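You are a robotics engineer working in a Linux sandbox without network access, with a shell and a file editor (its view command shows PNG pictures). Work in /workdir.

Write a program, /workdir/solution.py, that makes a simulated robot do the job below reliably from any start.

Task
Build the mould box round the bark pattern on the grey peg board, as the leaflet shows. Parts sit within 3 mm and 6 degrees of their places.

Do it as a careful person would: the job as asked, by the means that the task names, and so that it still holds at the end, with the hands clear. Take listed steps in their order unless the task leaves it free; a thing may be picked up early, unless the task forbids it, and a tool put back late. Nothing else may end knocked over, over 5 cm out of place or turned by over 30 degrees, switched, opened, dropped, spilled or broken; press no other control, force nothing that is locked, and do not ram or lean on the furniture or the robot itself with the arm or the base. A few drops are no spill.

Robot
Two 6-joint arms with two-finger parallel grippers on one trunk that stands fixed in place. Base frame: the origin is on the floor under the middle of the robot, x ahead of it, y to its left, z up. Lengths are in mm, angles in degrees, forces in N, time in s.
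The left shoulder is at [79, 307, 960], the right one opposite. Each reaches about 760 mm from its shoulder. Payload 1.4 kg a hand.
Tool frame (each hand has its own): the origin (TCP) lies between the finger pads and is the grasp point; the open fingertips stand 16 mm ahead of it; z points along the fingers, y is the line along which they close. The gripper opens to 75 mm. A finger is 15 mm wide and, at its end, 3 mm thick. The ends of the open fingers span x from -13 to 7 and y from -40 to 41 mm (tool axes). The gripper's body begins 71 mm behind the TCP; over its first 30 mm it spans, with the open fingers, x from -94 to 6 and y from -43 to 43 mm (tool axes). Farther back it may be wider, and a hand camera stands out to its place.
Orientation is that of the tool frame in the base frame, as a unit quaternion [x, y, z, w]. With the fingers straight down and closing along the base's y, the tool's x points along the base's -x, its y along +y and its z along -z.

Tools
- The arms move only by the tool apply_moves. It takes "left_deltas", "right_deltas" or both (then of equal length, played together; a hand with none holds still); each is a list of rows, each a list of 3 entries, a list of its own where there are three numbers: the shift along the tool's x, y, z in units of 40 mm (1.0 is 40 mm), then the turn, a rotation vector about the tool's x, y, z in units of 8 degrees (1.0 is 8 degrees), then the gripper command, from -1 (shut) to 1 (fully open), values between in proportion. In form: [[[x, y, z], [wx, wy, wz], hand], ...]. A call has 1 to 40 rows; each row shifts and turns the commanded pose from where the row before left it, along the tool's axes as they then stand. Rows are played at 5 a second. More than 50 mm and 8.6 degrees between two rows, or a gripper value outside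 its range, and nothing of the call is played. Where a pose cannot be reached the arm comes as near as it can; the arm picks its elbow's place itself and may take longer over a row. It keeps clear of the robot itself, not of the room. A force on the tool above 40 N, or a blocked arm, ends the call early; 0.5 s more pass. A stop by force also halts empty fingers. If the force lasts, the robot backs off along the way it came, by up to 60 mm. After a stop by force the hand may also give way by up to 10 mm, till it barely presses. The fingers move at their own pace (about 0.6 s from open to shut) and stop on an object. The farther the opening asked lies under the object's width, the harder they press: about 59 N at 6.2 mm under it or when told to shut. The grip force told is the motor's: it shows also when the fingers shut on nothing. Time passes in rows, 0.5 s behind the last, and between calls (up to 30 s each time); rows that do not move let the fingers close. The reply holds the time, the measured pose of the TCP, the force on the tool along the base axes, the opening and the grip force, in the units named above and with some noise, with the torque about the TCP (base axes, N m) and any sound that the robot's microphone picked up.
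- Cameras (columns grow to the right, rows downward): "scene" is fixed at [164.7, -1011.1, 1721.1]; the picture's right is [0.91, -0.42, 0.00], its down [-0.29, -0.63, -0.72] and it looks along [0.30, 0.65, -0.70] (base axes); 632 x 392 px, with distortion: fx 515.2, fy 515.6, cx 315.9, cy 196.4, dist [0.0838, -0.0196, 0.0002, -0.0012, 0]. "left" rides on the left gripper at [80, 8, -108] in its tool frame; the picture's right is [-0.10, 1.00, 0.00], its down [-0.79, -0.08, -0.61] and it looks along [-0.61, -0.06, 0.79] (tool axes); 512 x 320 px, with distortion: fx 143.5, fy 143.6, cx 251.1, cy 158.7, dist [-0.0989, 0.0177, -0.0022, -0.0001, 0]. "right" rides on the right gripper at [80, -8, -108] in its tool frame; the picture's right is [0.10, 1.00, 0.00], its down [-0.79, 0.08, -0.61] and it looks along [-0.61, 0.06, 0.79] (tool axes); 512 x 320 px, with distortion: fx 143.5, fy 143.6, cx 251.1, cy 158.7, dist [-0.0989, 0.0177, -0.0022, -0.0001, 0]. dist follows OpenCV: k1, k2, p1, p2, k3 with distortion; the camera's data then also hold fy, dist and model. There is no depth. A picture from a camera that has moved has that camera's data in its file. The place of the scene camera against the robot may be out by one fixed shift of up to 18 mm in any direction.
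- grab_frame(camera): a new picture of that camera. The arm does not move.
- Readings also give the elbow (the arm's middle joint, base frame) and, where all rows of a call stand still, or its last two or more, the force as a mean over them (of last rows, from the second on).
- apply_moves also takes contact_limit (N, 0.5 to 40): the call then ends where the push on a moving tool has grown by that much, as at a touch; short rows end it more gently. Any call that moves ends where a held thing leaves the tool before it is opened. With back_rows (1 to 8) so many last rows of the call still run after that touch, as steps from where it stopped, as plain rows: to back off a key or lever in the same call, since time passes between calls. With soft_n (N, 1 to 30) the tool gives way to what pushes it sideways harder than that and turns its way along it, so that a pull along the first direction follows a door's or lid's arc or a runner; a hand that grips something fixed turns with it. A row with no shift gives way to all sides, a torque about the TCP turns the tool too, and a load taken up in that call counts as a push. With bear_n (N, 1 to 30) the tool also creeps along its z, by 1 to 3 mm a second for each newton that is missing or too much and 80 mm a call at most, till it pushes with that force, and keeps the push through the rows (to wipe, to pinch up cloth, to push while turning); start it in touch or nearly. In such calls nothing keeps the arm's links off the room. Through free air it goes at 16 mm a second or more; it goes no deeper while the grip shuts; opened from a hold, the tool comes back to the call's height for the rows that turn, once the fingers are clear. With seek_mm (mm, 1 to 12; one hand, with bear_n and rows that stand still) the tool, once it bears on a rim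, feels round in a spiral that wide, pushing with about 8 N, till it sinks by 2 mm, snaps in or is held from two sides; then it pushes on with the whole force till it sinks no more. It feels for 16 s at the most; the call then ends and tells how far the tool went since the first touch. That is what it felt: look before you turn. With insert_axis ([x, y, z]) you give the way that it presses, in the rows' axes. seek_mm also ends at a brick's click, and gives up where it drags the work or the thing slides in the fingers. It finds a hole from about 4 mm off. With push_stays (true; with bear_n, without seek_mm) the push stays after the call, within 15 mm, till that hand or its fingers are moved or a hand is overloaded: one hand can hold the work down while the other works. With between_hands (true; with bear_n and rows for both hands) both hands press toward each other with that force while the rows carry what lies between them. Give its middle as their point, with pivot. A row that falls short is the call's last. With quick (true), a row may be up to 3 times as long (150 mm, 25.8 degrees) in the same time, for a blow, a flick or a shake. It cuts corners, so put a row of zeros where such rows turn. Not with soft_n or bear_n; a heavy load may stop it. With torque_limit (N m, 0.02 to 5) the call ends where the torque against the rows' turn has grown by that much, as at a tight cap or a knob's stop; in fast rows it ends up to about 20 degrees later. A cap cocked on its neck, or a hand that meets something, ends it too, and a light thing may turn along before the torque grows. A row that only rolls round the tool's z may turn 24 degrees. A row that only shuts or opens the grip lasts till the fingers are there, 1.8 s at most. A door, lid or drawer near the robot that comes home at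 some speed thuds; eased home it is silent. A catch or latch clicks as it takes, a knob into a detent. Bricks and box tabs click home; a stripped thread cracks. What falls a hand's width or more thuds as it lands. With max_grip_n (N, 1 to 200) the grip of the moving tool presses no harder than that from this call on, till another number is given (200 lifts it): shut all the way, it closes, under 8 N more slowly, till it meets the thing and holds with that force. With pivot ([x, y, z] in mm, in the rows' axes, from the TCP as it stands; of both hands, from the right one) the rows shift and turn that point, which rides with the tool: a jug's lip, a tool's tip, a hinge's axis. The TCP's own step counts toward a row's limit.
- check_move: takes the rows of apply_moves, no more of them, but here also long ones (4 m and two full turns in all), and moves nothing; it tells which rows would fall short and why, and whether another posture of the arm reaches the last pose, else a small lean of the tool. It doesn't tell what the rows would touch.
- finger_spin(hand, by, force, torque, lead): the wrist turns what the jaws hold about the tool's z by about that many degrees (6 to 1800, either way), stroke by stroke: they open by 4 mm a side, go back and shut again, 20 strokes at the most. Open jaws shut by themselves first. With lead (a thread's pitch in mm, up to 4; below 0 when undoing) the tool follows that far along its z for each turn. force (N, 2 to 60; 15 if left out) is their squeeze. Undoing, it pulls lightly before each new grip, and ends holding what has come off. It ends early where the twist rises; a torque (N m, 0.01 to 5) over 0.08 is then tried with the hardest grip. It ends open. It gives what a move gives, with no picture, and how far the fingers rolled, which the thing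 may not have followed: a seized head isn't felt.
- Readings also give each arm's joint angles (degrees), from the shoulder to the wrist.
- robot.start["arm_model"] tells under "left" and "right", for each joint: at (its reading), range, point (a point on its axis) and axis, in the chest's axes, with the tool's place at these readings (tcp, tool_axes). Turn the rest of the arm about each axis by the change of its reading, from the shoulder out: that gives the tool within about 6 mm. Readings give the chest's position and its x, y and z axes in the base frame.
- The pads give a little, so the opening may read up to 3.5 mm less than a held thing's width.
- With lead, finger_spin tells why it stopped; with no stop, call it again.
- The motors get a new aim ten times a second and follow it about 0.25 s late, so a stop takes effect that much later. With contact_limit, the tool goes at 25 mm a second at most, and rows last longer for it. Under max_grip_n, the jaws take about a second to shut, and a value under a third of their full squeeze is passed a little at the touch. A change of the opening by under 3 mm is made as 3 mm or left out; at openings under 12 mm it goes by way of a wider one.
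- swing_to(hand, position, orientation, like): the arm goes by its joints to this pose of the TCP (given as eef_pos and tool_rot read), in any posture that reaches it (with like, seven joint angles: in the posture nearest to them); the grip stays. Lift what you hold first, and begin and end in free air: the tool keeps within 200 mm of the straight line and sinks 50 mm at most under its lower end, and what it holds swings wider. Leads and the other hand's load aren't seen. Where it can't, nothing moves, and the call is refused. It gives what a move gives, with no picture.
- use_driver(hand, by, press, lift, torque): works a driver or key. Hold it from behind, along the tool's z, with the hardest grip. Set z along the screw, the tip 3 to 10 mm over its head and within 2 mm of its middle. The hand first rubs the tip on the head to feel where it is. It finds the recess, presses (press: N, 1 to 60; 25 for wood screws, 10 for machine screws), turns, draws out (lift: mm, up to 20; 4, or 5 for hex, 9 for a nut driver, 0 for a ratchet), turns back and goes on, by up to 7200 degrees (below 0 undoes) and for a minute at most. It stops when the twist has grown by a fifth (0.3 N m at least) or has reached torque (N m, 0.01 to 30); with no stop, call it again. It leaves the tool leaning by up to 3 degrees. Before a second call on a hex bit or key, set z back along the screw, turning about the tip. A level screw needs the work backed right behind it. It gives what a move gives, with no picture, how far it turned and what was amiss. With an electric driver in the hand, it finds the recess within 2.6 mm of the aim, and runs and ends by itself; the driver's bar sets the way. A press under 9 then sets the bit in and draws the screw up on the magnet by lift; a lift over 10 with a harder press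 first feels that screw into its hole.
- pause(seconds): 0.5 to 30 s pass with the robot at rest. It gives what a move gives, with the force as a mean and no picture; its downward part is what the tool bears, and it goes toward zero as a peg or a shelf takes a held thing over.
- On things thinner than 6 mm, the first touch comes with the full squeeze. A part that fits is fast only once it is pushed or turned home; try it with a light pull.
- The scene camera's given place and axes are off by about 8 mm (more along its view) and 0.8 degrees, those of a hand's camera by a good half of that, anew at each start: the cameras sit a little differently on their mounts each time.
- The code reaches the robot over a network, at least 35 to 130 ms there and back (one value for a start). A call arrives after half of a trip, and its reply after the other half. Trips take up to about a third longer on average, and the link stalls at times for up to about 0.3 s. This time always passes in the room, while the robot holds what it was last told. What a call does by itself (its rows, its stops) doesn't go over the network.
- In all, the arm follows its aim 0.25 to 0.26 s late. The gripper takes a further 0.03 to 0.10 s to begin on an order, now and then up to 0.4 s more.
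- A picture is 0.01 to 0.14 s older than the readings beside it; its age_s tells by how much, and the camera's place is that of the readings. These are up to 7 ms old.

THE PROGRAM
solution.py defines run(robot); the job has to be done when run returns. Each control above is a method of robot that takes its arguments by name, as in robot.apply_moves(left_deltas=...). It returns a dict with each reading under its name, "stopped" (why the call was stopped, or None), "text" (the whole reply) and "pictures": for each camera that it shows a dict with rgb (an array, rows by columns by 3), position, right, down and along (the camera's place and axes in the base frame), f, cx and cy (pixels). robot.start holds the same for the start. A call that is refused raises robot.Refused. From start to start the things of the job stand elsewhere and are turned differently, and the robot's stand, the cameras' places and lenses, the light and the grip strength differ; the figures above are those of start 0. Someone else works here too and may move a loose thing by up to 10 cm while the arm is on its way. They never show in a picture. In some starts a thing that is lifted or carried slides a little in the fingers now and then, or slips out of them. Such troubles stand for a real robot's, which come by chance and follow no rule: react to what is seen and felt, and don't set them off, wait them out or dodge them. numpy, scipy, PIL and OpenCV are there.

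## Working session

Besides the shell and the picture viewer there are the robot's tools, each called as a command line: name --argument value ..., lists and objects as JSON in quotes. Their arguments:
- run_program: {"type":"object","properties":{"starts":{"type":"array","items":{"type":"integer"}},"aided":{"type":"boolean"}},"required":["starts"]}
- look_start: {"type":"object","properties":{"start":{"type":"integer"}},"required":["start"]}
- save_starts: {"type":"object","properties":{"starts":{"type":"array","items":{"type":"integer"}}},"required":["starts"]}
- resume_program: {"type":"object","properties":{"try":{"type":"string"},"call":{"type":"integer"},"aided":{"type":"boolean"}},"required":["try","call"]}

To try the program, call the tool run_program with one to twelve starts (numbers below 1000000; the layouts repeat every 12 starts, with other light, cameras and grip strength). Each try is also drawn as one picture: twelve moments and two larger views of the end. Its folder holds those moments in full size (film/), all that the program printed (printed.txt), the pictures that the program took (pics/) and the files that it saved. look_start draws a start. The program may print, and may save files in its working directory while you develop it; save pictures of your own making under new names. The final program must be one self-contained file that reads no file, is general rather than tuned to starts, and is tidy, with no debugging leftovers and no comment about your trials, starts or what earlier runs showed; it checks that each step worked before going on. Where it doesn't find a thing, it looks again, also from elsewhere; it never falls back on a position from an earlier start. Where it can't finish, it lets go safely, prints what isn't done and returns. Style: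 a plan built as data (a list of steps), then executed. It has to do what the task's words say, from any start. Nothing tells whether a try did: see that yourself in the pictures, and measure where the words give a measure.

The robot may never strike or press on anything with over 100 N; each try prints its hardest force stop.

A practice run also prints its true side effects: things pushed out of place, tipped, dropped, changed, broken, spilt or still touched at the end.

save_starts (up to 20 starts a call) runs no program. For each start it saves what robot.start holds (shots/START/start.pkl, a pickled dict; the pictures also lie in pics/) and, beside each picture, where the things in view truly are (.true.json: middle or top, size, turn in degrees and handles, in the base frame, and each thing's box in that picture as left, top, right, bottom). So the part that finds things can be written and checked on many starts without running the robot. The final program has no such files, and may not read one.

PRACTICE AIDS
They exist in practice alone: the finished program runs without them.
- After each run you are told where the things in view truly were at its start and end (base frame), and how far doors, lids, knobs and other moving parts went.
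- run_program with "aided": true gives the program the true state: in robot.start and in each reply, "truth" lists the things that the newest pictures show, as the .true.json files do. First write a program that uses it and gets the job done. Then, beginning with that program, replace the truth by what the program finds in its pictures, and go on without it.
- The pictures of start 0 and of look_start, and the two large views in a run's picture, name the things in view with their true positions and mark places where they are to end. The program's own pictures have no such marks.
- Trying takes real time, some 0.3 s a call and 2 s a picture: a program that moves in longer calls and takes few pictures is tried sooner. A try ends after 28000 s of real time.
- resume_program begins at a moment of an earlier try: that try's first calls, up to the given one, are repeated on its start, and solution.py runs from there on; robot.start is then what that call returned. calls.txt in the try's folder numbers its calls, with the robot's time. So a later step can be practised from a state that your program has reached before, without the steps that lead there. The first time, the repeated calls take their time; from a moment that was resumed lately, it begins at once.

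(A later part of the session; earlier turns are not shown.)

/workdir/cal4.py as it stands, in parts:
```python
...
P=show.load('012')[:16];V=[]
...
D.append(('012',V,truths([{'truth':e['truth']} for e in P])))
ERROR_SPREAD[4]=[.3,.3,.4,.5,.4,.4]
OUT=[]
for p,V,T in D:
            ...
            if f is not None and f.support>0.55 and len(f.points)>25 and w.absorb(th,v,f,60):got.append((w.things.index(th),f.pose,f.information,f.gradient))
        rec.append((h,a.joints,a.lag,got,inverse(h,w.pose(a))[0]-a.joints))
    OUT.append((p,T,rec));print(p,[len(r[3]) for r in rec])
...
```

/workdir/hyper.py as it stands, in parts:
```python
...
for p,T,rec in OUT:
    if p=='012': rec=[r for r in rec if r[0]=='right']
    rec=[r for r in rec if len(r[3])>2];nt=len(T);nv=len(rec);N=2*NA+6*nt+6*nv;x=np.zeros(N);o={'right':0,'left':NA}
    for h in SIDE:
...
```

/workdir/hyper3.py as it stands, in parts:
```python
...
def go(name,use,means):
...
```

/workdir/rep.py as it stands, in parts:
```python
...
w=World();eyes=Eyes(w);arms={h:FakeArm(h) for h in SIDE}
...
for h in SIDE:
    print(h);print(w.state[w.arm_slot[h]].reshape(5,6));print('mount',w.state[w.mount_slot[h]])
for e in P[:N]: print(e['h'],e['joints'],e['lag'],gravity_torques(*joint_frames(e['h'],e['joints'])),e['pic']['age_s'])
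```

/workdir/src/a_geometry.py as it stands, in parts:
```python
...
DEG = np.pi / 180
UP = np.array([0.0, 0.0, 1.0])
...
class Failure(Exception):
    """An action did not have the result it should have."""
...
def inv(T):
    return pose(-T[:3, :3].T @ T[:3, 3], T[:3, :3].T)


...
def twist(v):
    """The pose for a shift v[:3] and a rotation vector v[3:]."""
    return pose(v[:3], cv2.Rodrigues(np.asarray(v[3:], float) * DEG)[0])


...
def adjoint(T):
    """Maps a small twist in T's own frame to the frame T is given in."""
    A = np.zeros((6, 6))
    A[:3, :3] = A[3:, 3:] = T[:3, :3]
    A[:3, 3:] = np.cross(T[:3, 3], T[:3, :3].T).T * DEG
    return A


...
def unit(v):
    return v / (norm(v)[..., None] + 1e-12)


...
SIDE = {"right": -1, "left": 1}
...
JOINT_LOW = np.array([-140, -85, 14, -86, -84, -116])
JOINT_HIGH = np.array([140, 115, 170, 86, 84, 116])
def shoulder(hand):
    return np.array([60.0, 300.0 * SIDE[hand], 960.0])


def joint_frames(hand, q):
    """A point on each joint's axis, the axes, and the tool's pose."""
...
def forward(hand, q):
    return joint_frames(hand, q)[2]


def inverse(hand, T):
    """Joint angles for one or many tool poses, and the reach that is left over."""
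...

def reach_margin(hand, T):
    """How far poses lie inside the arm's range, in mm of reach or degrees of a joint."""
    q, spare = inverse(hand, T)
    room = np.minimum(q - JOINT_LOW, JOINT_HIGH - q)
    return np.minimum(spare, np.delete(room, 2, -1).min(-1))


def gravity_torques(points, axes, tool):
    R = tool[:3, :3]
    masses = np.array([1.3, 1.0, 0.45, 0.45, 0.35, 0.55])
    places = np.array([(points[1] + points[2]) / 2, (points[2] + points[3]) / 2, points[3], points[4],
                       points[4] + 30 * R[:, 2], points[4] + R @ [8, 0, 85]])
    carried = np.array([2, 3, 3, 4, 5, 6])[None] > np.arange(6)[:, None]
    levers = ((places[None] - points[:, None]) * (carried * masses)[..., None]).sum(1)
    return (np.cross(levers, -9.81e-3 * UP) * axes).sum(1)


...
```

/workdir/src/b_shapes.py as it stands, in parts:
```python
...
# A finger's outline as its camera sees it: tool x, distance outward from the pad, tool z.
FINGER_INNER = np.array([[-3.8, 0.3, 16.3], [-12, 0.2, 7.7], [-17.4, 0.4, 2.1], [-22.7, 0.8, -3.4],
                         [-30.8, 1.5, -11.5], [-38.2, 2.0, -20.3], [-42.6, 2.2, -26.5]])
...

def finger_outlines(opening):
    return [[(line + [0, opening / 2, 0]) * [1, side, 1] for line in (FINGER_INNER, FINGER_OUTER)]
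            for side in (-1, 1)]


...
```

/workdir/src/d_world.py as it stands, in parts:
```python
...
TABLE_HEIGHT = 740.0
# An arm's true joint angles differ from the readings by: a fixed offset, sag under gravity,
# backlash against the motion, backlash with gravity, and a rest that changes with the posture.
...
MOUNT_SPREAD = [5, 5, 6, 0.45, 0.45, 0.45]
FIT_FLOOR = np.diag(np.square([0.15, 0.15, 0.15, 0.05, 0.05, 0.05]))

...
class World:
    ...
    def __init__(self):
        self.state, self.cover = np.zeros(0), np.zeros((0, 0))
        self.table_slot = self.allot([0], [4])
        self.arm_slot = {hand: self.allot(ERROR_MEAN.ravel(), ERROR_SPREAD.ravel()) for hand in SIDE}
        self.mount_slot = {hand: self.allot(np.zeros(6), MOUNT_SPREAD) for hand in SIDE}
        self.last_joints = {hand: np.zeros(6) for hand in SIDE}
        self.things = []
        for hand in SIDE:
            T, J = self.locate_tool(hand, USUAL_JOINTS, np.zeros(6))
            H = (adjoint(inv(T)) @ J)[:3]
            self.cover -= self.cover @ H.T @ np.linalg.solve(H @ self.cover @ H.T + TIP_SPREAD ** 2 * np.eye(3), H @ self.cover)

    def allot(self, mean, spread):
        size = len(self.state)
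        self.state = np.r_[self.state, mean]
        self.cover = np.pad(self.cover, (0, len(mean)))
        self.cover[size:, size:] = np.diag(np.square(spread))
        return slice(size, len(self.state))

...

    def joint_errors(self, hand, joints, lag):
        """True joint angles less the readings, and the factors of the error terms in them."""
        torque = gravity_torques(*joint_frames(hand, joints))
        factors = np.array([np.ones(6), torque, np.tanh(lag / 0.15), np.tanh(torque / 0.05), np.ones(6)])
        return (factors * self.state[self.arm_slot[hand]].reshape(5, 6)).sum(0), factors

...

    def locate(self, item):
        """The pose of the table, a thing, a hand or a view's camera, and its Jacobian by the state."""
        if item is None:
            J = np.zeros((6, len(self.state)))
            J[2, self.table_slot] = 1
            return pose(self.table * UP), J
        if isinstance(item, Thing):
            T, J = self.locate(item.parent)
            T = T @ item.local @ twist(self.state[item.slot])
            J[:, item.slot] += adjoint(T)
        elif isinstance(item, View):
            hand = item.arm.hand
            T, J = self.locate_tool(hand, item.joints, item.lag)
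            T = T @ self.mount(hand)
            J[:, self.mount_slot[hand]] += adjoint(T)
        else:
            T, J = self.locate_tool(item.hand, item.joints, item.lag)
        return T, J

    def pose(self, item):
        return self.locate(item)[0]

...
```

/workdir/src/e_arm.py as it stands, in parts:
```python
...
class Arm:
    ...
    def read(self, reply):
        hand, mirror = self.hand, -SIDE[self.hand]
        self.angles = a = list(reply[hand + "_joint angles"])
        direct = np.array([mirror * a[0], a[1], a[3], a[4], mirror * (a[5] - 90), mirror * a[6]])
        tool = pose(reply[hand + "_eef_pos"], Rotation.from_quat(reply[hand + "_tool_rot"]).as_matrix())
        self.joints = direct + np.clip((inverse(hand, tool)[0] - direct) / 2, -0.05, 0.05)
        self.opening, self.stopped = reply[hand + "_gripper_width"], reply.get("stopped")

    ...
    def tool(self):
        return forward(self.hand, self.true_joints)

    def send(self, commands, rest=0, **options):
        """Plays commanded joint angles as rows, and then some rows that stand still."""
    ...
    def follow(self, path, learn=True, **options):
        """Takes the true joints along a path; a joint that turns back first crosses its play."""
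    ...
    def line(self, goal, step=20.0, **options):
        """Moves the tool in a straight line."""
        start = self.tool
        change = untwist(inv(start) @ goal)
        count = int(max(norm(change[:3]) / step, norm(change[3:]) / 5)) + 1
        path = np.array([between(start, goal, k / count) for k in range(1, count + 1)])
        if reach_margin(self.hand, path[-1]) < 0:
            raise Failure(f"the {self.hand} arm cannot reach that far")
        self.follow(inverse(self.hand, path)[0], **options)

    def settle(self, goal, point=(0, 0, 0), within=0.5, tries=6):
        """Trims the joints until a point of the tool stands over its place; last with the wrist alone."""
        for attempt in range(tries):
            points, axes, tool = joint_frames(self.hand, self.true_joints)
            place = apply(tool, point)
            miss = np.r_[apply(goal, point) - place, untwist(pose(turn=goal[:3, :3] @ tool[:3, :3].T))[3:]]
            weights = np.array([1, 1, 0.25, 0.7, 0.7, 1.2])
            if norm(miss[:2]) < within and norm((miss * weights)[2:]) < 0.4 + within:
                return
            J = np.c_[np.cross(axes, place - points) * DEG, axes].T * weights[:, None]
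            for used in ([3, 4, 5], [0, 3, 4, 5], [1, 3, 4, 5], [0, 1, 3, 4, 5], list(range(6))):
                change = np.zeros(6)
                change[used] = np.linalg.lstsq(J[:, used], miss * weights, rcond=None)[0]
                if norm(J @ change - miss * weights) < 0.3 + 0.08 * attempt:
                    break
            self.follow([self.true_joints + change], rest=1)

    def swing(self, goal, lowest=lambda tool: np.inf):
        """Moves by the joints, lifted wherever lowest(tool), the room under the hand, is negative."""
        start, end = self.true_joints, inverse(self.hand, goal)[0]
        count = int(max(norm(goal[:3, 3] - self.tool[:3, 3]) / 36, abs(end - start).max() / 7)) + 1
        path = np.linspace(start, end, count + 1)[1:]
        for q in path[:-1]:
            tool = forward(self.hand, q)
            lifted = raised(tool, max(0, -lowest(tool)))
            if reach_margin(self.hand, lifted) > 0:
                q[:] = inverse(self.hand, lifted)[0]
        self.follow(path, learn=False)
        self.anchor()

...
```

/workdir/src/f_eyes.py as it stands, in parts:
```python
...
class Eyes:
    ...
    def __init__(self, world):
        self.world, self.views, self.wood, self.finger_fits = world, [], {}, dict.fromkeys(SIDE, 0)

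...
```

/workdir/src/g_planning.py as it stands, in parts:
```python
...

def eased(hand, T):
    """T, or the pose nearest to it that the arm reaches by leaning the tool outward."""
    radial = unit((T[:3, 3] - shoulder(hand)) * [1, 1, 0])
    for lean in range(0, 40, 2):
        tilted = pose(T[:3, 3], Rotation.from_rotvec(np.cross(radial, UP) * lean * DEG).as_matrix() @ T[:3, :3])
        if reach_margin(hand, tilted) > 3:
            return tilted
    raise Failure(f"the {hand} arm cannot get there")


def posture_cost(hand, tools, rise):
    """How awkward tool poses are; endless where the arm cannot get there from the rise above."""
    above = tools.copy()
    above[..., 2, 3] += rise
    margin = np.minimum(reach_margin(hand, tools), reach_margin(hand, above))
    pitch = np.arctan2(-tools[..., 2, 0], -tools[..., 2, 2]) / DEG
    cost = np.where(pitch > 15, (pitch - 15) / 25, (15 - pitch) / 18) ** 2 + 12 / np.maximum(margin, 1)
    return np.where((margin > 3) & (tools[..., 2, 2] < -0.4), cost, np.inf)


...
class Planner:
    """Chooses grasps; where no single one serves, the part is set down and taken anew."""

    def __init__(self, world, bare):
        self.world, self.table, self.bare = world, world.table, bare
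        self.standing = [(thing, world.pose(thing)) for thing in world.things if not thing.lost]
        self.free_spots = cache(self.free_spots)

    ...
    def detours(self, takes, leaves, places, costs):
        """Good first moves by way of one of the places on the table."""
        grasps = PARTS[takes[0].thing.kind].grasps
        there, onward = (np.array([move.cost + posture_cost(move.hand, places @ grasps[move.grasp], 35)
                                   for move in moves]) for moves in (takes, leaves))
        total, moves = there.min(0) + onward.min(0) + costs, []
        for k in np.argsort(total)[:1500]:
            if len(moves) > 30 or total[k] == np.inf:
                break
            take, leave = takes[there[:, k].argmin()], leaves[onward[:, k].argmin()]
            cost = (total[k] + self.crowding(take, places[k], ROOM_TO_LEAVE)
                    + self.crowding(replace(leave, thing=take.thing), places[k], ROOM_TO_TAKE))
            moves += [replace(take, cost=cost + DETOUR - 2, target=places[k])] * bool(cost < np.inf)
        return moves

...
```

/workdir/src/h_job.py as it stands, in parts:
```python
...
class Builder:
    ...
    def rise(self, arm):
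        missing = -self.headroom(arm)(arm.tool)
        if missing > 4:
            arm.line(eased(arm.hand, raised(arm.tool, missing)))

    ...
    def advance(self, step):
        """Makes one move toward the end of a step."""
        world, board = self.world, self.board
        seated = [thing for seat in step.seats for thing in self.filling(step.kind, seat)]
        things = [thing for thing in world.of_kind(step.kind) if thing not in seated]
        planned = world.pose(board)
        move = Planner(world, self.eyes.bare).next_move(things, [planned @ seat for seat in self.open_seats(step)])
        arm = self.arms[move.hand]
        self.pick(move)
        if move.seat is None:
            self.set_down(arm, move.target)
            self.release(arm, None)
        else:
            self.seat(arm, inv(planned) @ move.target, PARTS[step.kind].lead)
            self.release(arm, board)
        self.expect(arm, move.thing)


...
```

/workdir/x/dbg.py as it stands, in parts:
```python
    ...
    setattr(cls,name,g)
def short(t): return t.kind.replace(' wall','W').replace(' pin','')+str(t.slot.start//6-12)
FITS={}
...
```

```bash
cd /workdir && sed -i "/^go('base xy'/d" hyper3.py && cat >> hyper3.py <<'EOF'
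R=['off','sag','lag','grav','mount',('base',[0,1,4])];M=['off','sag','lag','grav','mount',('base',[0,4])]
go('basepitch',R,M)
go('+gain',R,M+['gain'])
go('+toolrot',R,M+[('tool',[3,4])])
go('+tool+gain',R,M+['gain',('tool',[0,1,2,3,4])])
go('+tool+gain+link',R,M+['gain','link',('tool',[0,1,2,3,4])])
EOF
time python3 hyper3.py | tail -n +13
```

```text
basepitch nll 242.1
    off sd [0.4  0.02 0.23 1.54 1.24 1.93] mean [ 0.09 -0.02  0.06 -0.56  0.27  0.5 ]
    sag sd [0.05 0.   0.01 0.08 0.34 0.05] mean [ 0.    0.06 -0.01  0.2   0.07  0.01]
    lag sd [0.   0.02 0.   0.   0.   0.  ] mean [-0.16 -0.04 -0.   -0.02 -0.06 -0.04]
    grav sd [0.05 0.07 0.05 0.   0.01 0.02] mean [ 0.   -0.    0.    0.1   0.05  0.12]
    base sd [7.29 1.77 0.   0.   0.   0.  ] mean [-2.42  0.    0.    0.   -0.83  0.  ]
    mount sd [2.64 3.21 5.01 0.32 0.31 0.29] mean [-0.84  0.15 -1.11  0.15  0.24  0.07]
    rest [0.06 0.06 0.04 0.07 0.11 0.05] jit [0.04 0.01 0.01 0.01 0.01 0.01]
+gain nll 187.8
    off sd [0.4  0.02 0.21 1.56 1.23 1.95] mean [ 0.1   0.64 -0.9  -0.5   0.27  0.36]
    sag sd [0.05 0.   0.   0.01 0.94 0.05] mean [0.   0.01 0.13 0.27 0.11 0.01]
    lag sd [0.   0.01 0.   0.   0.   0.  ] mean [-0.16 -0.04 -0.01 -0.02 -0.07 -0.04]
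    grav sd [0.05 0.04 0.07 0.02 0.01 0.02] mean [ 0.    0.   -0.    0.1   0.12  0.11]
    gain sd [0. 0. 0. 0. 0. 0.] mean [ 0.02  0.6   0.36  0.13  0.8  -0.  ]
    base sd [7.5  1.88 0.   0.   0.   0.  ] mean [-2.24  0.    0.    0.   -0.85  0.  ]
    mount sd [2.62 3.16 5.   0.32 0.31 0.29] mean [-0.8   0.18 -1.11  0.17  0.24  0.08]
    rest [0.06 0.06 0.01 0.06 0.09 0.05] jit [0.05 0.01 0.01 0.02 0.01 0.01]
+toolrot nll 118.8
    off sd [0.39 0.06 0.23 1.5  1.24 1.92] mean [ 0.07 -0.03  0.27 -0.39  0.2   0.57]
    sag sd [0.05 0.   0.01 0.08 0.36 0.05] mean [ 0.    0.05 -0.06  0.32  0.13  0.01]
    lag sd [0.   0.02 0.   0.   0.   0.  ] mean [-0.16 -0.04 -0.01 -0.01 -0.07 -0.04]
    grav sd [0.05 0.08 0.05 0.02 0.   0.02] mean [ 0.   -0.    0.    0.08  0.07  0.2 ]
    base sd [7.13 1.72 0.   0.   0.01 0.  ] mean [-1.98  0.    0.    0.   -0.78  0.  ]
    tool sd [0. 0. 0. 0. 0. 0.] mean [ 0.    0.    0.    0.14 -0.36  0.  ]
    mount sd [2.59 3.19 4.99 0.3  0.29 0.29] mean [-1.16  0.44 -1.1   0.3   0.37  0.03]
    rest [0.04 0.05 0.03 0.07 0.06 0.05] jit [0.05 0.01 0.01 0.01 0.01 0.01]
+tool+gain nll 47.7
    off sd [0.39 0.07 0.24 1.51 1.25 1.93] mean [ 0.08  0.82 -0.66 -0.41  0.21  0.54]
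    sag sd [0.05 0.   0.01 0.02 0.05 0.05] mean [ 0.   -0.01  0.09  0.27  0.04  0.01]
    lag sd [0.   0.02 0.   0.   0.   0.  ] mean [-0.16 -0.04 -0.01 -0.02 -0.07 -0.04]
    grav sd [0.05 0.06 0.05 0.03 0.01 0.03] mean [ 0.    0.   -0.    0.08  0.05  0.18]
    gain sd [0. 0. 0. 0. 0. 0.] mean [ 0.02  0.58  0.27  0.11 -0.19  0.01]
    base sd [7.25 1.84 0.   0.   0.02 0.  ] mean [-2.31  0.    0.    0.   -0.8   0.  ]
    tool sd [0. 0. 0. 0. 0. 0.] mean [-0.23  0.27 -0.8   0.12 -0.38  0.  ]
    mount sd [2.56 3.17 4.97 0.3  0.28 0.28] mean [-1.06  0.42 -1.08  0.31  0.34  0.04]
    rest [0.03 0.05 0.01 0.04 0.06 0.05] jit [0.05 0.01 0.01 0.03 0.01 0.01]
+tool+gain+link nll 35.5
    off sd [0.39 0.08 0.26 1.52 1.24 1.92] mean [ 0.08  0.68 -0.39 -0.53  0.2   0.55]
    sag sd [0.05 0.   0.01 0.02 0.04 0.05] mean [ 0.   -0.    0.09  0.2   0.03  0.01]
    lag sd [0.   0.02 0.   0.   0.   0.  ] mean [-0.16 -0.04 -0.01 -0.02 -0.07 -0.04]
    grav sd [0.05 0.07 0.05 0.02 0.   0.03] mean [ 0.    0.   -0.    0.08  0.05  0.18]
    gain sd [0. 0. 0. 0. 0. 0.] mean [-0.03  0.42  0.05 -0.05 -0.23  0.01]
    base sd [7.25 2.05 0.   0.   0.08 0.  ] mean [-3.35  0.    0.    0.   -0.82  0.  ]
    tool sd [0. 0. 0. 0. 0. 0.] mean [-0.16  0.26 -0.18  0.13 -0.39  0.  ]
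    link sd [0. 0. 0.] mean [ 0.72  1.1  -0.42]
    mount sd [2.58 3.19 4.98 0.3  0.28 0.29] mean [-1.07  0.43 -1.08  0.3   0.34  0.04]
    rest [0.04 0.05 0.01 0.03 0.05 0.05] jit [0.05 0.01 0.01 0.03 0.01 0.01]
real	0m40.960s
user	1m20.600s
sys	0m0.798s
```

```bash
cd /workdir && python3 - <<'EOF'
import numpy as np
s=open('src/b_shapes.py').read()
I=np.array([[-3.8, 0.3, 16.3], [-12, 0.2, 7.7], [-17.4, 0.4, 2.1], [-22.7, 0.8, -3.4],[-30.8, 1.5, -11.5], [-38.2, 2.0, -20.3], [-42.6, 2.2, -26.5]])
O=np.array([[7, 2.6, 15.5], [7, 3.7, 7.2], [7, 4.9, -0.3], [7, 7.4, -10.7], [7, 9.0, -17.3],[7, 12.9, -26], [7, 16.2, -34], [7, 21.1, -45.3], [7, 23, -53.3], [7, 24.2, -60]])
a=np.radians(-.38);R=np.array([[np.cos(a),0,np.sin(a)],[0,1,0],[-np.sin(a),0,np.cos(a)]])
I2,O2=[(P@R.T+[-.1,0,0]).round(1).tolist() for P in (I,O)]
a=s.index("FINGER_INNER = ");b=s.index("def finger_outlines")
f=lambda L:', '.join(str(x) for x in L)
s=s[:a]+"FINGER_INNER = np.array([%s,\n                         %s])\nFINGER_OUTER = np.array([%s,\n                         %s])\n\n\n"%(f(I2[:4]),f(I2[4:]),f(O2[:5]),f(O2[5:]))+s[b:]
open('src/b_shapes.py','w').write(s)
s=open('src/d_world.py').read()
a=s.index("# An arm's true joint");b=s.index("FIT_FLOOR")
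s=s[:a]+'''# An arm's true joint angles differ from the readings by: a fixed offset, sag under gravity, backlash against
# the motion, backlash with gravity, a share of the angle itself, and a rest that changes with the posture.
ERROR_MEAN = np.array([[0.08, 0.82, -0.66, -0.41, 0.2, 0.5], [0, -0.01, 0.09, 0.27, 0.04, 0],
                       [-0.16, -0.04, -0.01, -0.02, -0.07, -0.04], [0, 0, 0, 0.08, 0.05, 0.18],
                       [0, 0.58, 0.27, 0.11, -0.19, 0], [0, 0, 0, 0, 0, 0]])
ERROR_SPREAD = np.array([[0.6, 0.3, 0.4, 2.4, 1.9, 2.3], [0, 0.015, 0.025, 0.06, 0.1, 0],
                         [0.02, 0.02, 0.01, 0.01, 0.02, 0.02], [0, 0, 0, 0.04, 0.03, 0.05],
                         [0.1, 0.15, 0.15, 0.15, 0.15, 0.05], [0.08, 0.07, 0.06, 0.09, 0.1, 0.09]])
JITTER = np.array([0.06, 0.03, 0.03, 0.05, 0.04, 0.04])
# Its shoulder is a little off and tilted, and this largely cancels the joints' errors at the fingertips.
BASE_MEAN, BASE_SPREAD = [-2.3, 0, 0, 0, -0.8, 0], [11, 4, 0.7, 0.1, 0.12, 0.05]
USUAL_JOINTS, TIP_SPREAD = np.array([0.0, 35, 80, 55, 0, 0]), 6.0
MOUNT_SPREAD = [3.5, 4, 6, 0.4, 0.4, 0.4]
'''+s[b:]
s=s.replace('''        self.mount_slot =''','''        self.base_slot = {hand: self.allot(BASE_MEAN, BASE_SPREAD) for hand in SIDE}
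        self.mount_slot =''')
a=s.index("    def joint_errors");b=s.index("    def locate(self")
s=s[:a]+'''    def base(self, hand):
        """Takes poses of the arm as it is built to where they truly are."""
        return pose(shoulder(hand)) @ twist(self.state[self.base_slot[hand]]) @ pose(-shoulder(hand))

    def joint_errors(self, hand, joints, lag):
        """True joint angles less the readings, and the factors of the error terms in them."""
        torque = gravity_torques(*joint_frames(hand, joints))
        factors = np.array([np.ones(6), torque, np.tanh(lag / 0.15), np.tanh(torque / 0.05),
                            np.sin((joints - USUAL_JOINTS) * DEG), np.ones(6)])
        return (factors * self.state[self.arm_slot[hand]].reshape(6, 6)).sum(0), factors

    def locate_tool(self, hand, joints, lag):
        errors, factors = self.joint_errors(hand, joints, lag)
        points, axes, T = joint_frames(hand, joints + errors)
        screws = adjoint(self.base(hand)) @ np.c_[np.cross(points, axes) * DEG, axes].T
        J = np.zeros((6, len(self.state)))
        J[:, self.arm_slot[hand]] = np.tile(screws, 6) * factors.ravel()
        J[:, self.base_slot[hand]] = adjoint(self.base(hand) @ pose(shoulder(hand)))
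        return self.base(hand) @ T, J

'''+s[b:]
s=s.replace("ERROR_SPREAD[4]","ERROR_SPREAD[-1]")
open('src/d_world.py','w').write(s)
s=open('cal4.py').read()
s=s.replace("ERROR_SPREAD[4]=[.3,.3,.4,.5,.4,.4]\n","").replace("inverse(h,w.pose(a))[0]-a.joints","inverse(h,inv(w.base(h))@w.pose(a))[0]-a.joints")
s=s[:s.index("ims=[]")]
open('cal4.py','w').write(s)
s=open('hyper.py').read()
s=s.replace("""    if p=='012': rec=[r for r in rec if r[0]=='right']\n""","")
open('hyper.py','w').write(s)
s=open('hyper3.py').read()
s=s[:s.index("go('basepitch'")]+"go('+gain',R,M+['gain'])\ngo('+tool+gain',R,M+['gain',('tool',[0,1,2,3,4])])\n"
open('hyper3.py','w').write(s)
EOF
python3 cal4.py && python3 hyper.py >/dev/null && python3 hyper3.py; sed -i 's/reshape(5,6)/reshape(6,6)/' rep.py; python3 rep.py 012 16 | grep -v "^right \[\|^left \[" | head -24
```

```text
007_start3 [6, 7, 14, 7, 8, 10, 7, 9, 7, 7, 7, 9, 7, 8, 8, 9, 8, 10, 7, 8, 7, 12, 7, 7, 8, 13, 11, 9, 14, 13, 8, 9, 12, 10, 10, 8, 7, 8, 6, 7, 8, 8, 8, 7, 8, 12, 8, 11, 6, 8]
007_start19 [5, 8, 12, 8, 8, 11, 8, 10, 6, 5, 8, 10, 6, 10, 11, 9, 12, 6, 12, 12, 11, 13, 13, 7, 7, 9, 8, 7, 7, 8, 6, 10, 7, 10, 10, 9, 12, 7, 4, 2, 11, 9, 8, 8, 8, 5, 6, 6, 5, 5]
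010_start0 [5, 7, 11, 6, 5, 5, 7, 6, 6, 6, 7, 8, 5, 8]
011_start1 [6, 7, 10, 5, 6, 6, 2, 6, 6, 7, 8, 7, 6, 8]
011_start4 [4, 3, 10, 5, 6, 2, 3, 7, 7, 5, 12, 9, 5, 8]
011_start9 [9, 7, 10, 6, 8, 8, 3, 6, 7, 7, 7, 7, 7, 8]
006_start10 [12, 9, 7, 9, 9, 10, 9, 10, 4, 3, 4, 6, 3, 4, 5, 5, 5, 9, 11, 5, 5, 6]
012 [8, 9, 12, 8, 10, 6, 5, 9, 2, 2, 8, 8, 5, 7, 9, 7]
all nll 0.0
    off sd [0.2  0.1  0.25 1.8  1.29 1.91] mean [-0.01  0.74 -0.52 -0.74  0.05  0.35]
    sag sd [0.05 0.   0.01 0.01 0.03 0.05] mean [ 0.   -0.01  0.1   0.22  0.04  0.01]
    lag sd [0.   0.01 0.01 0.   0.   0.  ] mean [-0.16 -0.04 -0.01 -0.02 -0.07 -0.05]
    grav sd [0.05 0.06 0.05 0.02 0.   0.02] mean [ 0.    0.   -0.    0.07  0.05  0.21]
    gain sd [0.01 0.05 0.   0.03 0.01 0.  ] mean [-0.02  0.5   0.11 -0.05 -0.26  0.01]
    quad sd [0.08 0.05 0.01 0.02 0.06 0.02] mean [ 0.05 -0.35  0.1  -0.12  0.21 -0.03]
    base sd [8.43 1.97 0.06 0.11 0.08 0.33] mean [-4.38 -0.16  0.08 -0.04 -0.83  0.03]
    tool sd [0.24 0.22 0.5  0.01 0.14 0.08] mean [-0.12  0.45 -0.14  0.15 -0.08  0.04]
    link sd [0.08 0.08 0.12] mean [ 0.52  0.94 -0.34]
    mount sd [2.64 3.02 5.18 0.3  0.27 0.28] mean [-1.21 -0.25 -0.57  0.02  0.32  0.05]
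    rest [0.01 0.02 0.01 0.01 0.03 0.04] jit [0.05 0.02 0.01 0.03 0.01 0.01]
+gain nll 93.9
    off sd [0.39 0.02 0.26 1.77 1.26 1.96] mean [ 0.08  0.58 -0.7  -0.61  0.17  0.32]
    sag sd [0.05 0.   0.01 0.01 0.07 0.05] mean [0.   0.01 0.08 0.32 0.07 0.01]
    lag sd [0.   0.01 0.01 0.   0.   0.  ] mean [-0.16 -0.04 -0.01 -0.02 -0.07 -0.04]
    grav sd [0.05 0.03 0.05 0.   0.   0.02] mean [ 0.    0.   -0.    0.09  0.06  0.21]
    gain sd [0. 0. 0. 0. 0. 0.] mean [ 0.06  0.54  0.32  0.08 -0.13  0.01]
    base sd [8.47 1.74 0.   0.   0.   0.  ] mean [-3.49  0.    0.    0.   -0.8   0.  ]
    mount sd [2.59 3.1  5.19 0.32 0.29 0.28] mean [-0.92 -0.3  -0.56 -0.02  0.22  0.09]
    rest [0.04 0.05 0.01 0.05 0.06 0.05] jit [0.05 0.01 0.01 0.03 0.01 0.01]
+tool+gain nll 45.5
    off sd [0.38 0.05 0.27 1.77 1.26 1.94] mean [ 0.06  0.81 -0.68 -0.67  0.11  0.41]
    sag sd [0.05 0.   0.01 0.02 0.04 0.05] mean [ 0.   -0.01  0.09  0.27  0.04  0.01]
    lag sd [0.   0.02 0.   0.   0.   0.  ] mean [-0.16 -0.04 -0.01 -0.02 -0.07 -0.05]
    grav sd [0.05 0.07 0.05 0.03 0.01 0.02] mean [ 0.    0.   -0.    0.08  0.05  0.19]
    gain sd [0. 0. 0. 0. 0. 0.] mean [ 0.03  0.57  0.26  0.09 -0.19  0.01]
    base sd [8.4  1.84 0.   0.   0.01 0.  ] mean [-3.53  0.    0.    0.   -0.8   0.  ]
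    tool sd [0. 0. 0. 0. 0. 0.] mean [-0.16  0.29 -0.75  0.13 -0.07  0.  ]
    mount sd [2.59 3.1  5.17 0.32 0.27 0.28] mean [-1.23 -0.24 -0.56  0.02  0.33  0.04]
    rest [0.03 0.05 0.01 0.03 0.06 0.05] jit [0.05 0.01 0.01 0.03 0.01 0.01]
0 right
1 right
2 right
3 right
4 right
     sprue pin sup 0.74 surprise 19 off [-0.54 -0.23 -0.34  0.03 -0.03 -0.03] n 36
5 right
     vent pin sup 0.65 surprise 15 off [ 0.29 -0.19 -0.93 -0.05  0.09 -0.04] n 38
6 right
7 right
8 left
9 left
10 left
     rack sup 0.74 surprise 29 off [ 2.88  1.32 -2.76  0.19 -0.21 -0.33] n 133
     long wall sup 0.89 surprise 18 off [ 0.23  1.84  0.72 -0.    0.01 -0.27] n 100
11 left
     long wall sup 0.92 surprise 19 off [-0.99 -1.24  0.83  0.06 -0.08 -0.02] n 124
12 left
13 left
14 right
15 right
peg board [406.0, -167.0, 762.0] [740.0, 784.0] -82.0 0
corner post [262.0, -196.0, 773.0] [740.0, 806.0] 47.0 0
corner post [405.0, -492.0, 773.0] [740.0, 806.0] 55.0 0
```

```bash
cd /workdir && python3 - <<'EOF'
s=open('src/a_geometry.py').read()
a=s.index("def reach_margin");b=s.index("def gravity_torques")
s=s[:a]+s[b:]
open('src/a_geometry.py','w').write(s)
s=open('src/e_arm.py').read()
s=s.replace('''        return forward(self.hand, self.true_joints)

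''','''        return self.tool_at(self.true_joints)

    def tool_at(self, joints):
        return self.world.base(self.hand) @ forward(self.hand, joints)

    def joints_for(self, tools):
        return inverse(self.hand, inv(self.world.base(self.hand)) @ tools)[0]

    def margin(self, tools):
        """How far poses lie inside the arm's range, in mm of reach or degrees of a joint."""
        q, spare = inverse(self.hand, inv(self.world.base(self.hand)) @ tools)
        offsets = self.world.offsets(self.hand)
        room = np.minimum(q - JOINT_LOW - np.maximum(offsets, 0), JOINT_HIGH + np.minimum(offsets, 0) - q)
        return np.minimum(spare, np.delete(room, 2, -1).min(-1))

    def eased(self, T):
        """T, or the pose nearest to it that the arm reaches by leaning the tool outward."""
        across = np.cross(unit((T[:3, 3] - shoulder(self.hand)) * [1, 1, 0]), UP)
        for lean in range(0, 40, 2):
            tilted = pose(T[:3, 3], Rotation.from_rotvec(across * lean * DEG).as_matrix() @ T[:3, :3])
            if self.margin(tilted) > 3:
                return tilted
        raise Failure(f"the {self.hand} arm cannot get there")

''')
s=s.replace("if reach_margin(self.hand, path[-1]) < 0:","if self.margin(goal) < 0:").replace("self.follow(inverse(self.hand, path)[0], **options)","self.follow(self.joints_for(path), **options)")
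s=s.replace('''        for attempt in range(tries):
            points''','''        goal = inv(self.world.base(self.hand)) @ goal
        for attempt in range(tries):
            points''')
s=s.replace("start, end = self.true_joints, inverse(self.hand, goal)[0]","start, end = self.true_joints, self.joints_for(goal)")
s=s.replace('''            tool = forward(self.hand, q)
            lifted''','''            tool = self.tool_at(q)
            lifted''').replace('''            if reach_margin(self.hand, lifted) > 0:
                q[:] = inverse(self.hand, lifted)[0]''','''            if self.margin(lifted) > 0:
                q[:] = self.joints_for(lifted)''')
s=s.rstrip('\n')+'\n\n\n'
open('src/e_arm.py','w').write(s)
s=open('src/d_world.py').read()
s=s.replace('''    def joint_errors(self''','''    def offsets(self, hand):
        return self.state[self.arm_slot[hand]][:6]

    def joint_errors(self''')
open('src/d_world.py','w').write(s)
s=open('src/f_eyes.py').read();open('src/f_eyes.py','w').write(s.rstrip('\n')+'\n\n\n')
s=open('src/g_planning.py').read()
a=s.index("def eased");b=s.index("def posture_cost")
s=s[:a]+s[b:]
s=s.replace("def posture_cost(hand,","def posture_cost(arm,").replace("np.minimum(reach_margin(hand, tools), reach_margin(hand, above))","np.minimum(arm.margin(tools), arm.margin(above))")
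s=s.replace("def __init__(self, world, bare):\n        self.world, self.table, self.bare = world, world.table, bare","def __init__(self, world, arms, bare):\n        self.world, self.arms, self.table, self.bare = world, arms, world.table, bare")
s=s.replace("for hand in SIDE:\n            costs = posture_cost(hand,","for hand, arm in self.arms.items():\n            costs = posture_cost(arm,").replace("posture_cost(move.hand,","posture_cost(self.arms[move.hand],")
s=s.rstrip('\n')+'\n\n\n'
open('src/g_planning.py','w').write(s)
s=open('src/h_job.py').read()
s=s.replace("eased(arm.hand, ","arm.eased(").replace("Planner(world, self.eyes.bare)","Planner(world, self.arms, self.eyes.bare)")
open('src/h_job.py','w').write(s)
s=open('x/dbg.py').read()
s=s.replace("t.slot.start//6-12","t.slot.start//6-16")
open('x/dbg.py','w').write(s)
EOF
./build.sh x/dbg.py x/aided.py; cat mock.py; python3 mock.py 10 | tail; tail -5 debug.txt
```

```text
1441 solution.py
import sys,pickle,os
os.makedirs('/tmp/m',exist_ok=True)
exec(open('/workdir/solution.py').read())
class Mock:
    class Refused(Exception):pass
    def __init__(s,n):
        s.start=pickle.load(open(f'/workdir/shots/{n}/start.pkl','rb'));s.q={};s.c={};s.g={h:75. for h in SIDE};s.rng=np.random.default_rng(0);s.n=0
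        s.start['truth']=[t for t in __import__('json').load(open(f'/workdir/shots/{n}/pics/000_scene.true.json'))['things']]
        for h in SIDE: s.c[h]=pose(s.start[h+'_eef_pos'],Rotation.from_quat(s.start[h+'_tool_rot']).as_matrix());s.q[h]=inverse(h,s.c[h])[0]
    def reply(s):
        o={'stopped':None,'text':'','pictures':{},'clock':0};s.n+=1
        for h in SIDE:
            q=s.q[h];m=-SIDE[h];T=forward(h,q)
            o.update({h+'_joint angles':np.round([m*q[0],q[1],0,q[2],q[3],m*q[4]+90,m*q[5]],1),h+'_eef_pos':T[:3,3],h+'_tool_rot':Rotation.from_matrix(T[:3,:3]).as_quat(),h+'_gripper_width':s.g[h],h+'_force':[0,0,0],h+'_grip_force':0})
        return o
    def track(s,h):
        q,sp=inverse(h,s.c[h]);assert sp>-0.01,'unreachable';w=PLAY*s.rng.uniform(.85,1.15,6);s.q[h]=np.clip(s.q[h],q-w,q+w)
    def apply_moves(s,left_deltas=None,right_deltas=None,**k):
        for h,rows in(('left',left_deltas),('right',right_deltas)):
            if rows is None:continue
            assert 1<=len(rows)<=40
            for a,b,g in rows:
                assert norm(np.array(a))*40<=50 and norm(np.array(b))*8<=8.6
                s.c[h]=s.c[h]@twist(np.r_[np.array(a)*40,np.array(b)*8]);s.track(h);s.g[h]=37.5*(g+1)
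        return s.reply()
    def swing_to(s,hand,position,orientation,like=None):
        s.c[hand]=pose(position,Rotation.from_quat(orientation).as_matrix());s.track(hand);return s.reply()
    def grab_frame(s,camera): return {'pictures':{camera:s.start['pictures'][camera]},'truth':s.start['truth']}
os.chdir('/tmp/m');m=Mock(int(sys.argv[1]) if len(sys.argv)>1 else 0);run(m);print('calls',m.n)
Traceback (most recent call last):
  File "<string>", line 1439, in run
  File "<string>", line 1352, in advance
  File "<string>", line 1387, in g
  File "<string>", line 1270, in pick
  File "<string>", line 1263, in expect
Failure: the pattern is not where it was

calls 38
[45 0s]   pic 12 left *longW5:0.20 *longW7:0.25 *notchedW6:0.25 *pattern9:0.12 
[48 0s]   pic 13 left *longW5:0.11 *longW7:0.11 *notchedW6:0.26 *notchedW8:0.19 *pattern9:0.33 
[48 0s] PICK pattern9 right [381.   18.  748.6] pitch 15 tcp [-4.1  0.  23.5] cost 1.8 -> [ 406.9 -166.1  770.6] seat
[53 0s]   pic 14 right *board0:0.08 *longW5:0.14 *longW7:0.20 *notchedW6:0.15 *notchedW8:0.22 *pattern9:0.14 *post3:0.21 *sprue11:0.23 
[53 0s] table 748.6
```

run_program --starts '[10]' --aided true

```text
start 10: the program ran to its end; ended at 771 s after 564 calls; force stops 0; side effects: mb sprue is still touched; picture: runs/013_start10/film.png
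truly, at the start (base frame, mm): peg board middle [406.0, -167.0, 762.0], turned -82.0 degrees; corner post middle [262.0, -196.0, 773.0], turned 47.0 degrees; corner post middle [405.0, -492.0, 773.0], turned 55.0 degrees; corner post middle [554.0, -187.0, 773.0], turned 57.0 degrees; corner post middle [549.0, -313.0, 773.0], turned 144.0 degrees; long mould wall middle [520.0, 146.0, 777.0], turned -4.0 degrees; notched mould wall middle [517.0, 96.0, 777.0], turned -4.0 degrees; long mould wall middle [514.0, 47.0, 777.0], turned -4.0 degrees; notched mould wall middle [511.0, -3.0, 777.0], turned -4.0 degrees; bark pattern middle [381.0, 18.0, 749.0], turned 39.0 degrees; wooden bridge middle [338.0, -438.0, 750.0], turned 85.0 degrees; sprue pin middle [537.0, -135.0, 774.0], turned 118.0 degrees; vent pin middle [501.0, -451.0, 779.0], turned -70.0 degrees; silicone beaker middle [365.0, 440.0, 918.0], turned -90.0 degrees; air filter middle [365.0, 365.0, 896.0], turned -90.0 degrees; blue pump valve middle [455.0, 380.0, 905.0], turned -90.0 degrees
truly, at the end (base frame, mm): peg board middle [407.0, -167.0, 762.0], turned -82.0 degrees; corner post middle [367.0, -244.0, 795.0], turned 10.0 degrees; corner post middle [446.0, -91.0, 795.0], turned -172.0 degrees; corner post middle [466.0, -229.0, 795.0], turned 96.0 degrees; corner post middle [347.0, -105.0, 795.0], turned -82.0 degrees; long mould wall middle [357.0, -174.0, 793.0], turned -82.0 degrees; notched mould wall middle [398.0, -97.0, 793.0], turned 8.0 degrees; long mould wall middle [456.0, -160.0, 793.0], turned 98.0 degrees; notched mould wall middle [417.0, -236.0, 793.0], turned 8.0 degrees; bark pattern middle [407.0, -167.0, 771.0], turned 98.0 degrees; wooden bridge middle [407.0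, -165.0, 820.0], turned -82.0 degrees; sprue pin middle [407.0, -133.0, 864.0], turned -158.0 degrees; vent pin middle [501.0, -451.0, 779.0], turned -70.0 degrees; silicone beaker middle [365.0, 440.0, 918.0], turned -90.0 degrees; blue pump valve middle [455.0, 380.0, 905.0], turned -90.0 degrees; red vent valve middle [455.0, 460.0, 905.0], turned -90.0 degrees
Traceback (most recent call last):
  File "solution.py", line 1439, in run
    b.advance(step)
    ~~~~~~~~~^^^^^^
  File "solution.py", line 1357, in advance
    self.seat(arm, inv(planned) @ move.target, PARTS[step.kind].lead)
    ~~~~~~~~~^^^^^^^^^^^^^^^^^^^^^^^^^^^^^^^^^^^^^^^^^^^^^^^^^^^^^^^^
  File "solution.py", line 1319, in seat
    raise Failure(f"the {thing.kind} does not go in")
<run_path>.Failure: the sprue pin does not go in
```

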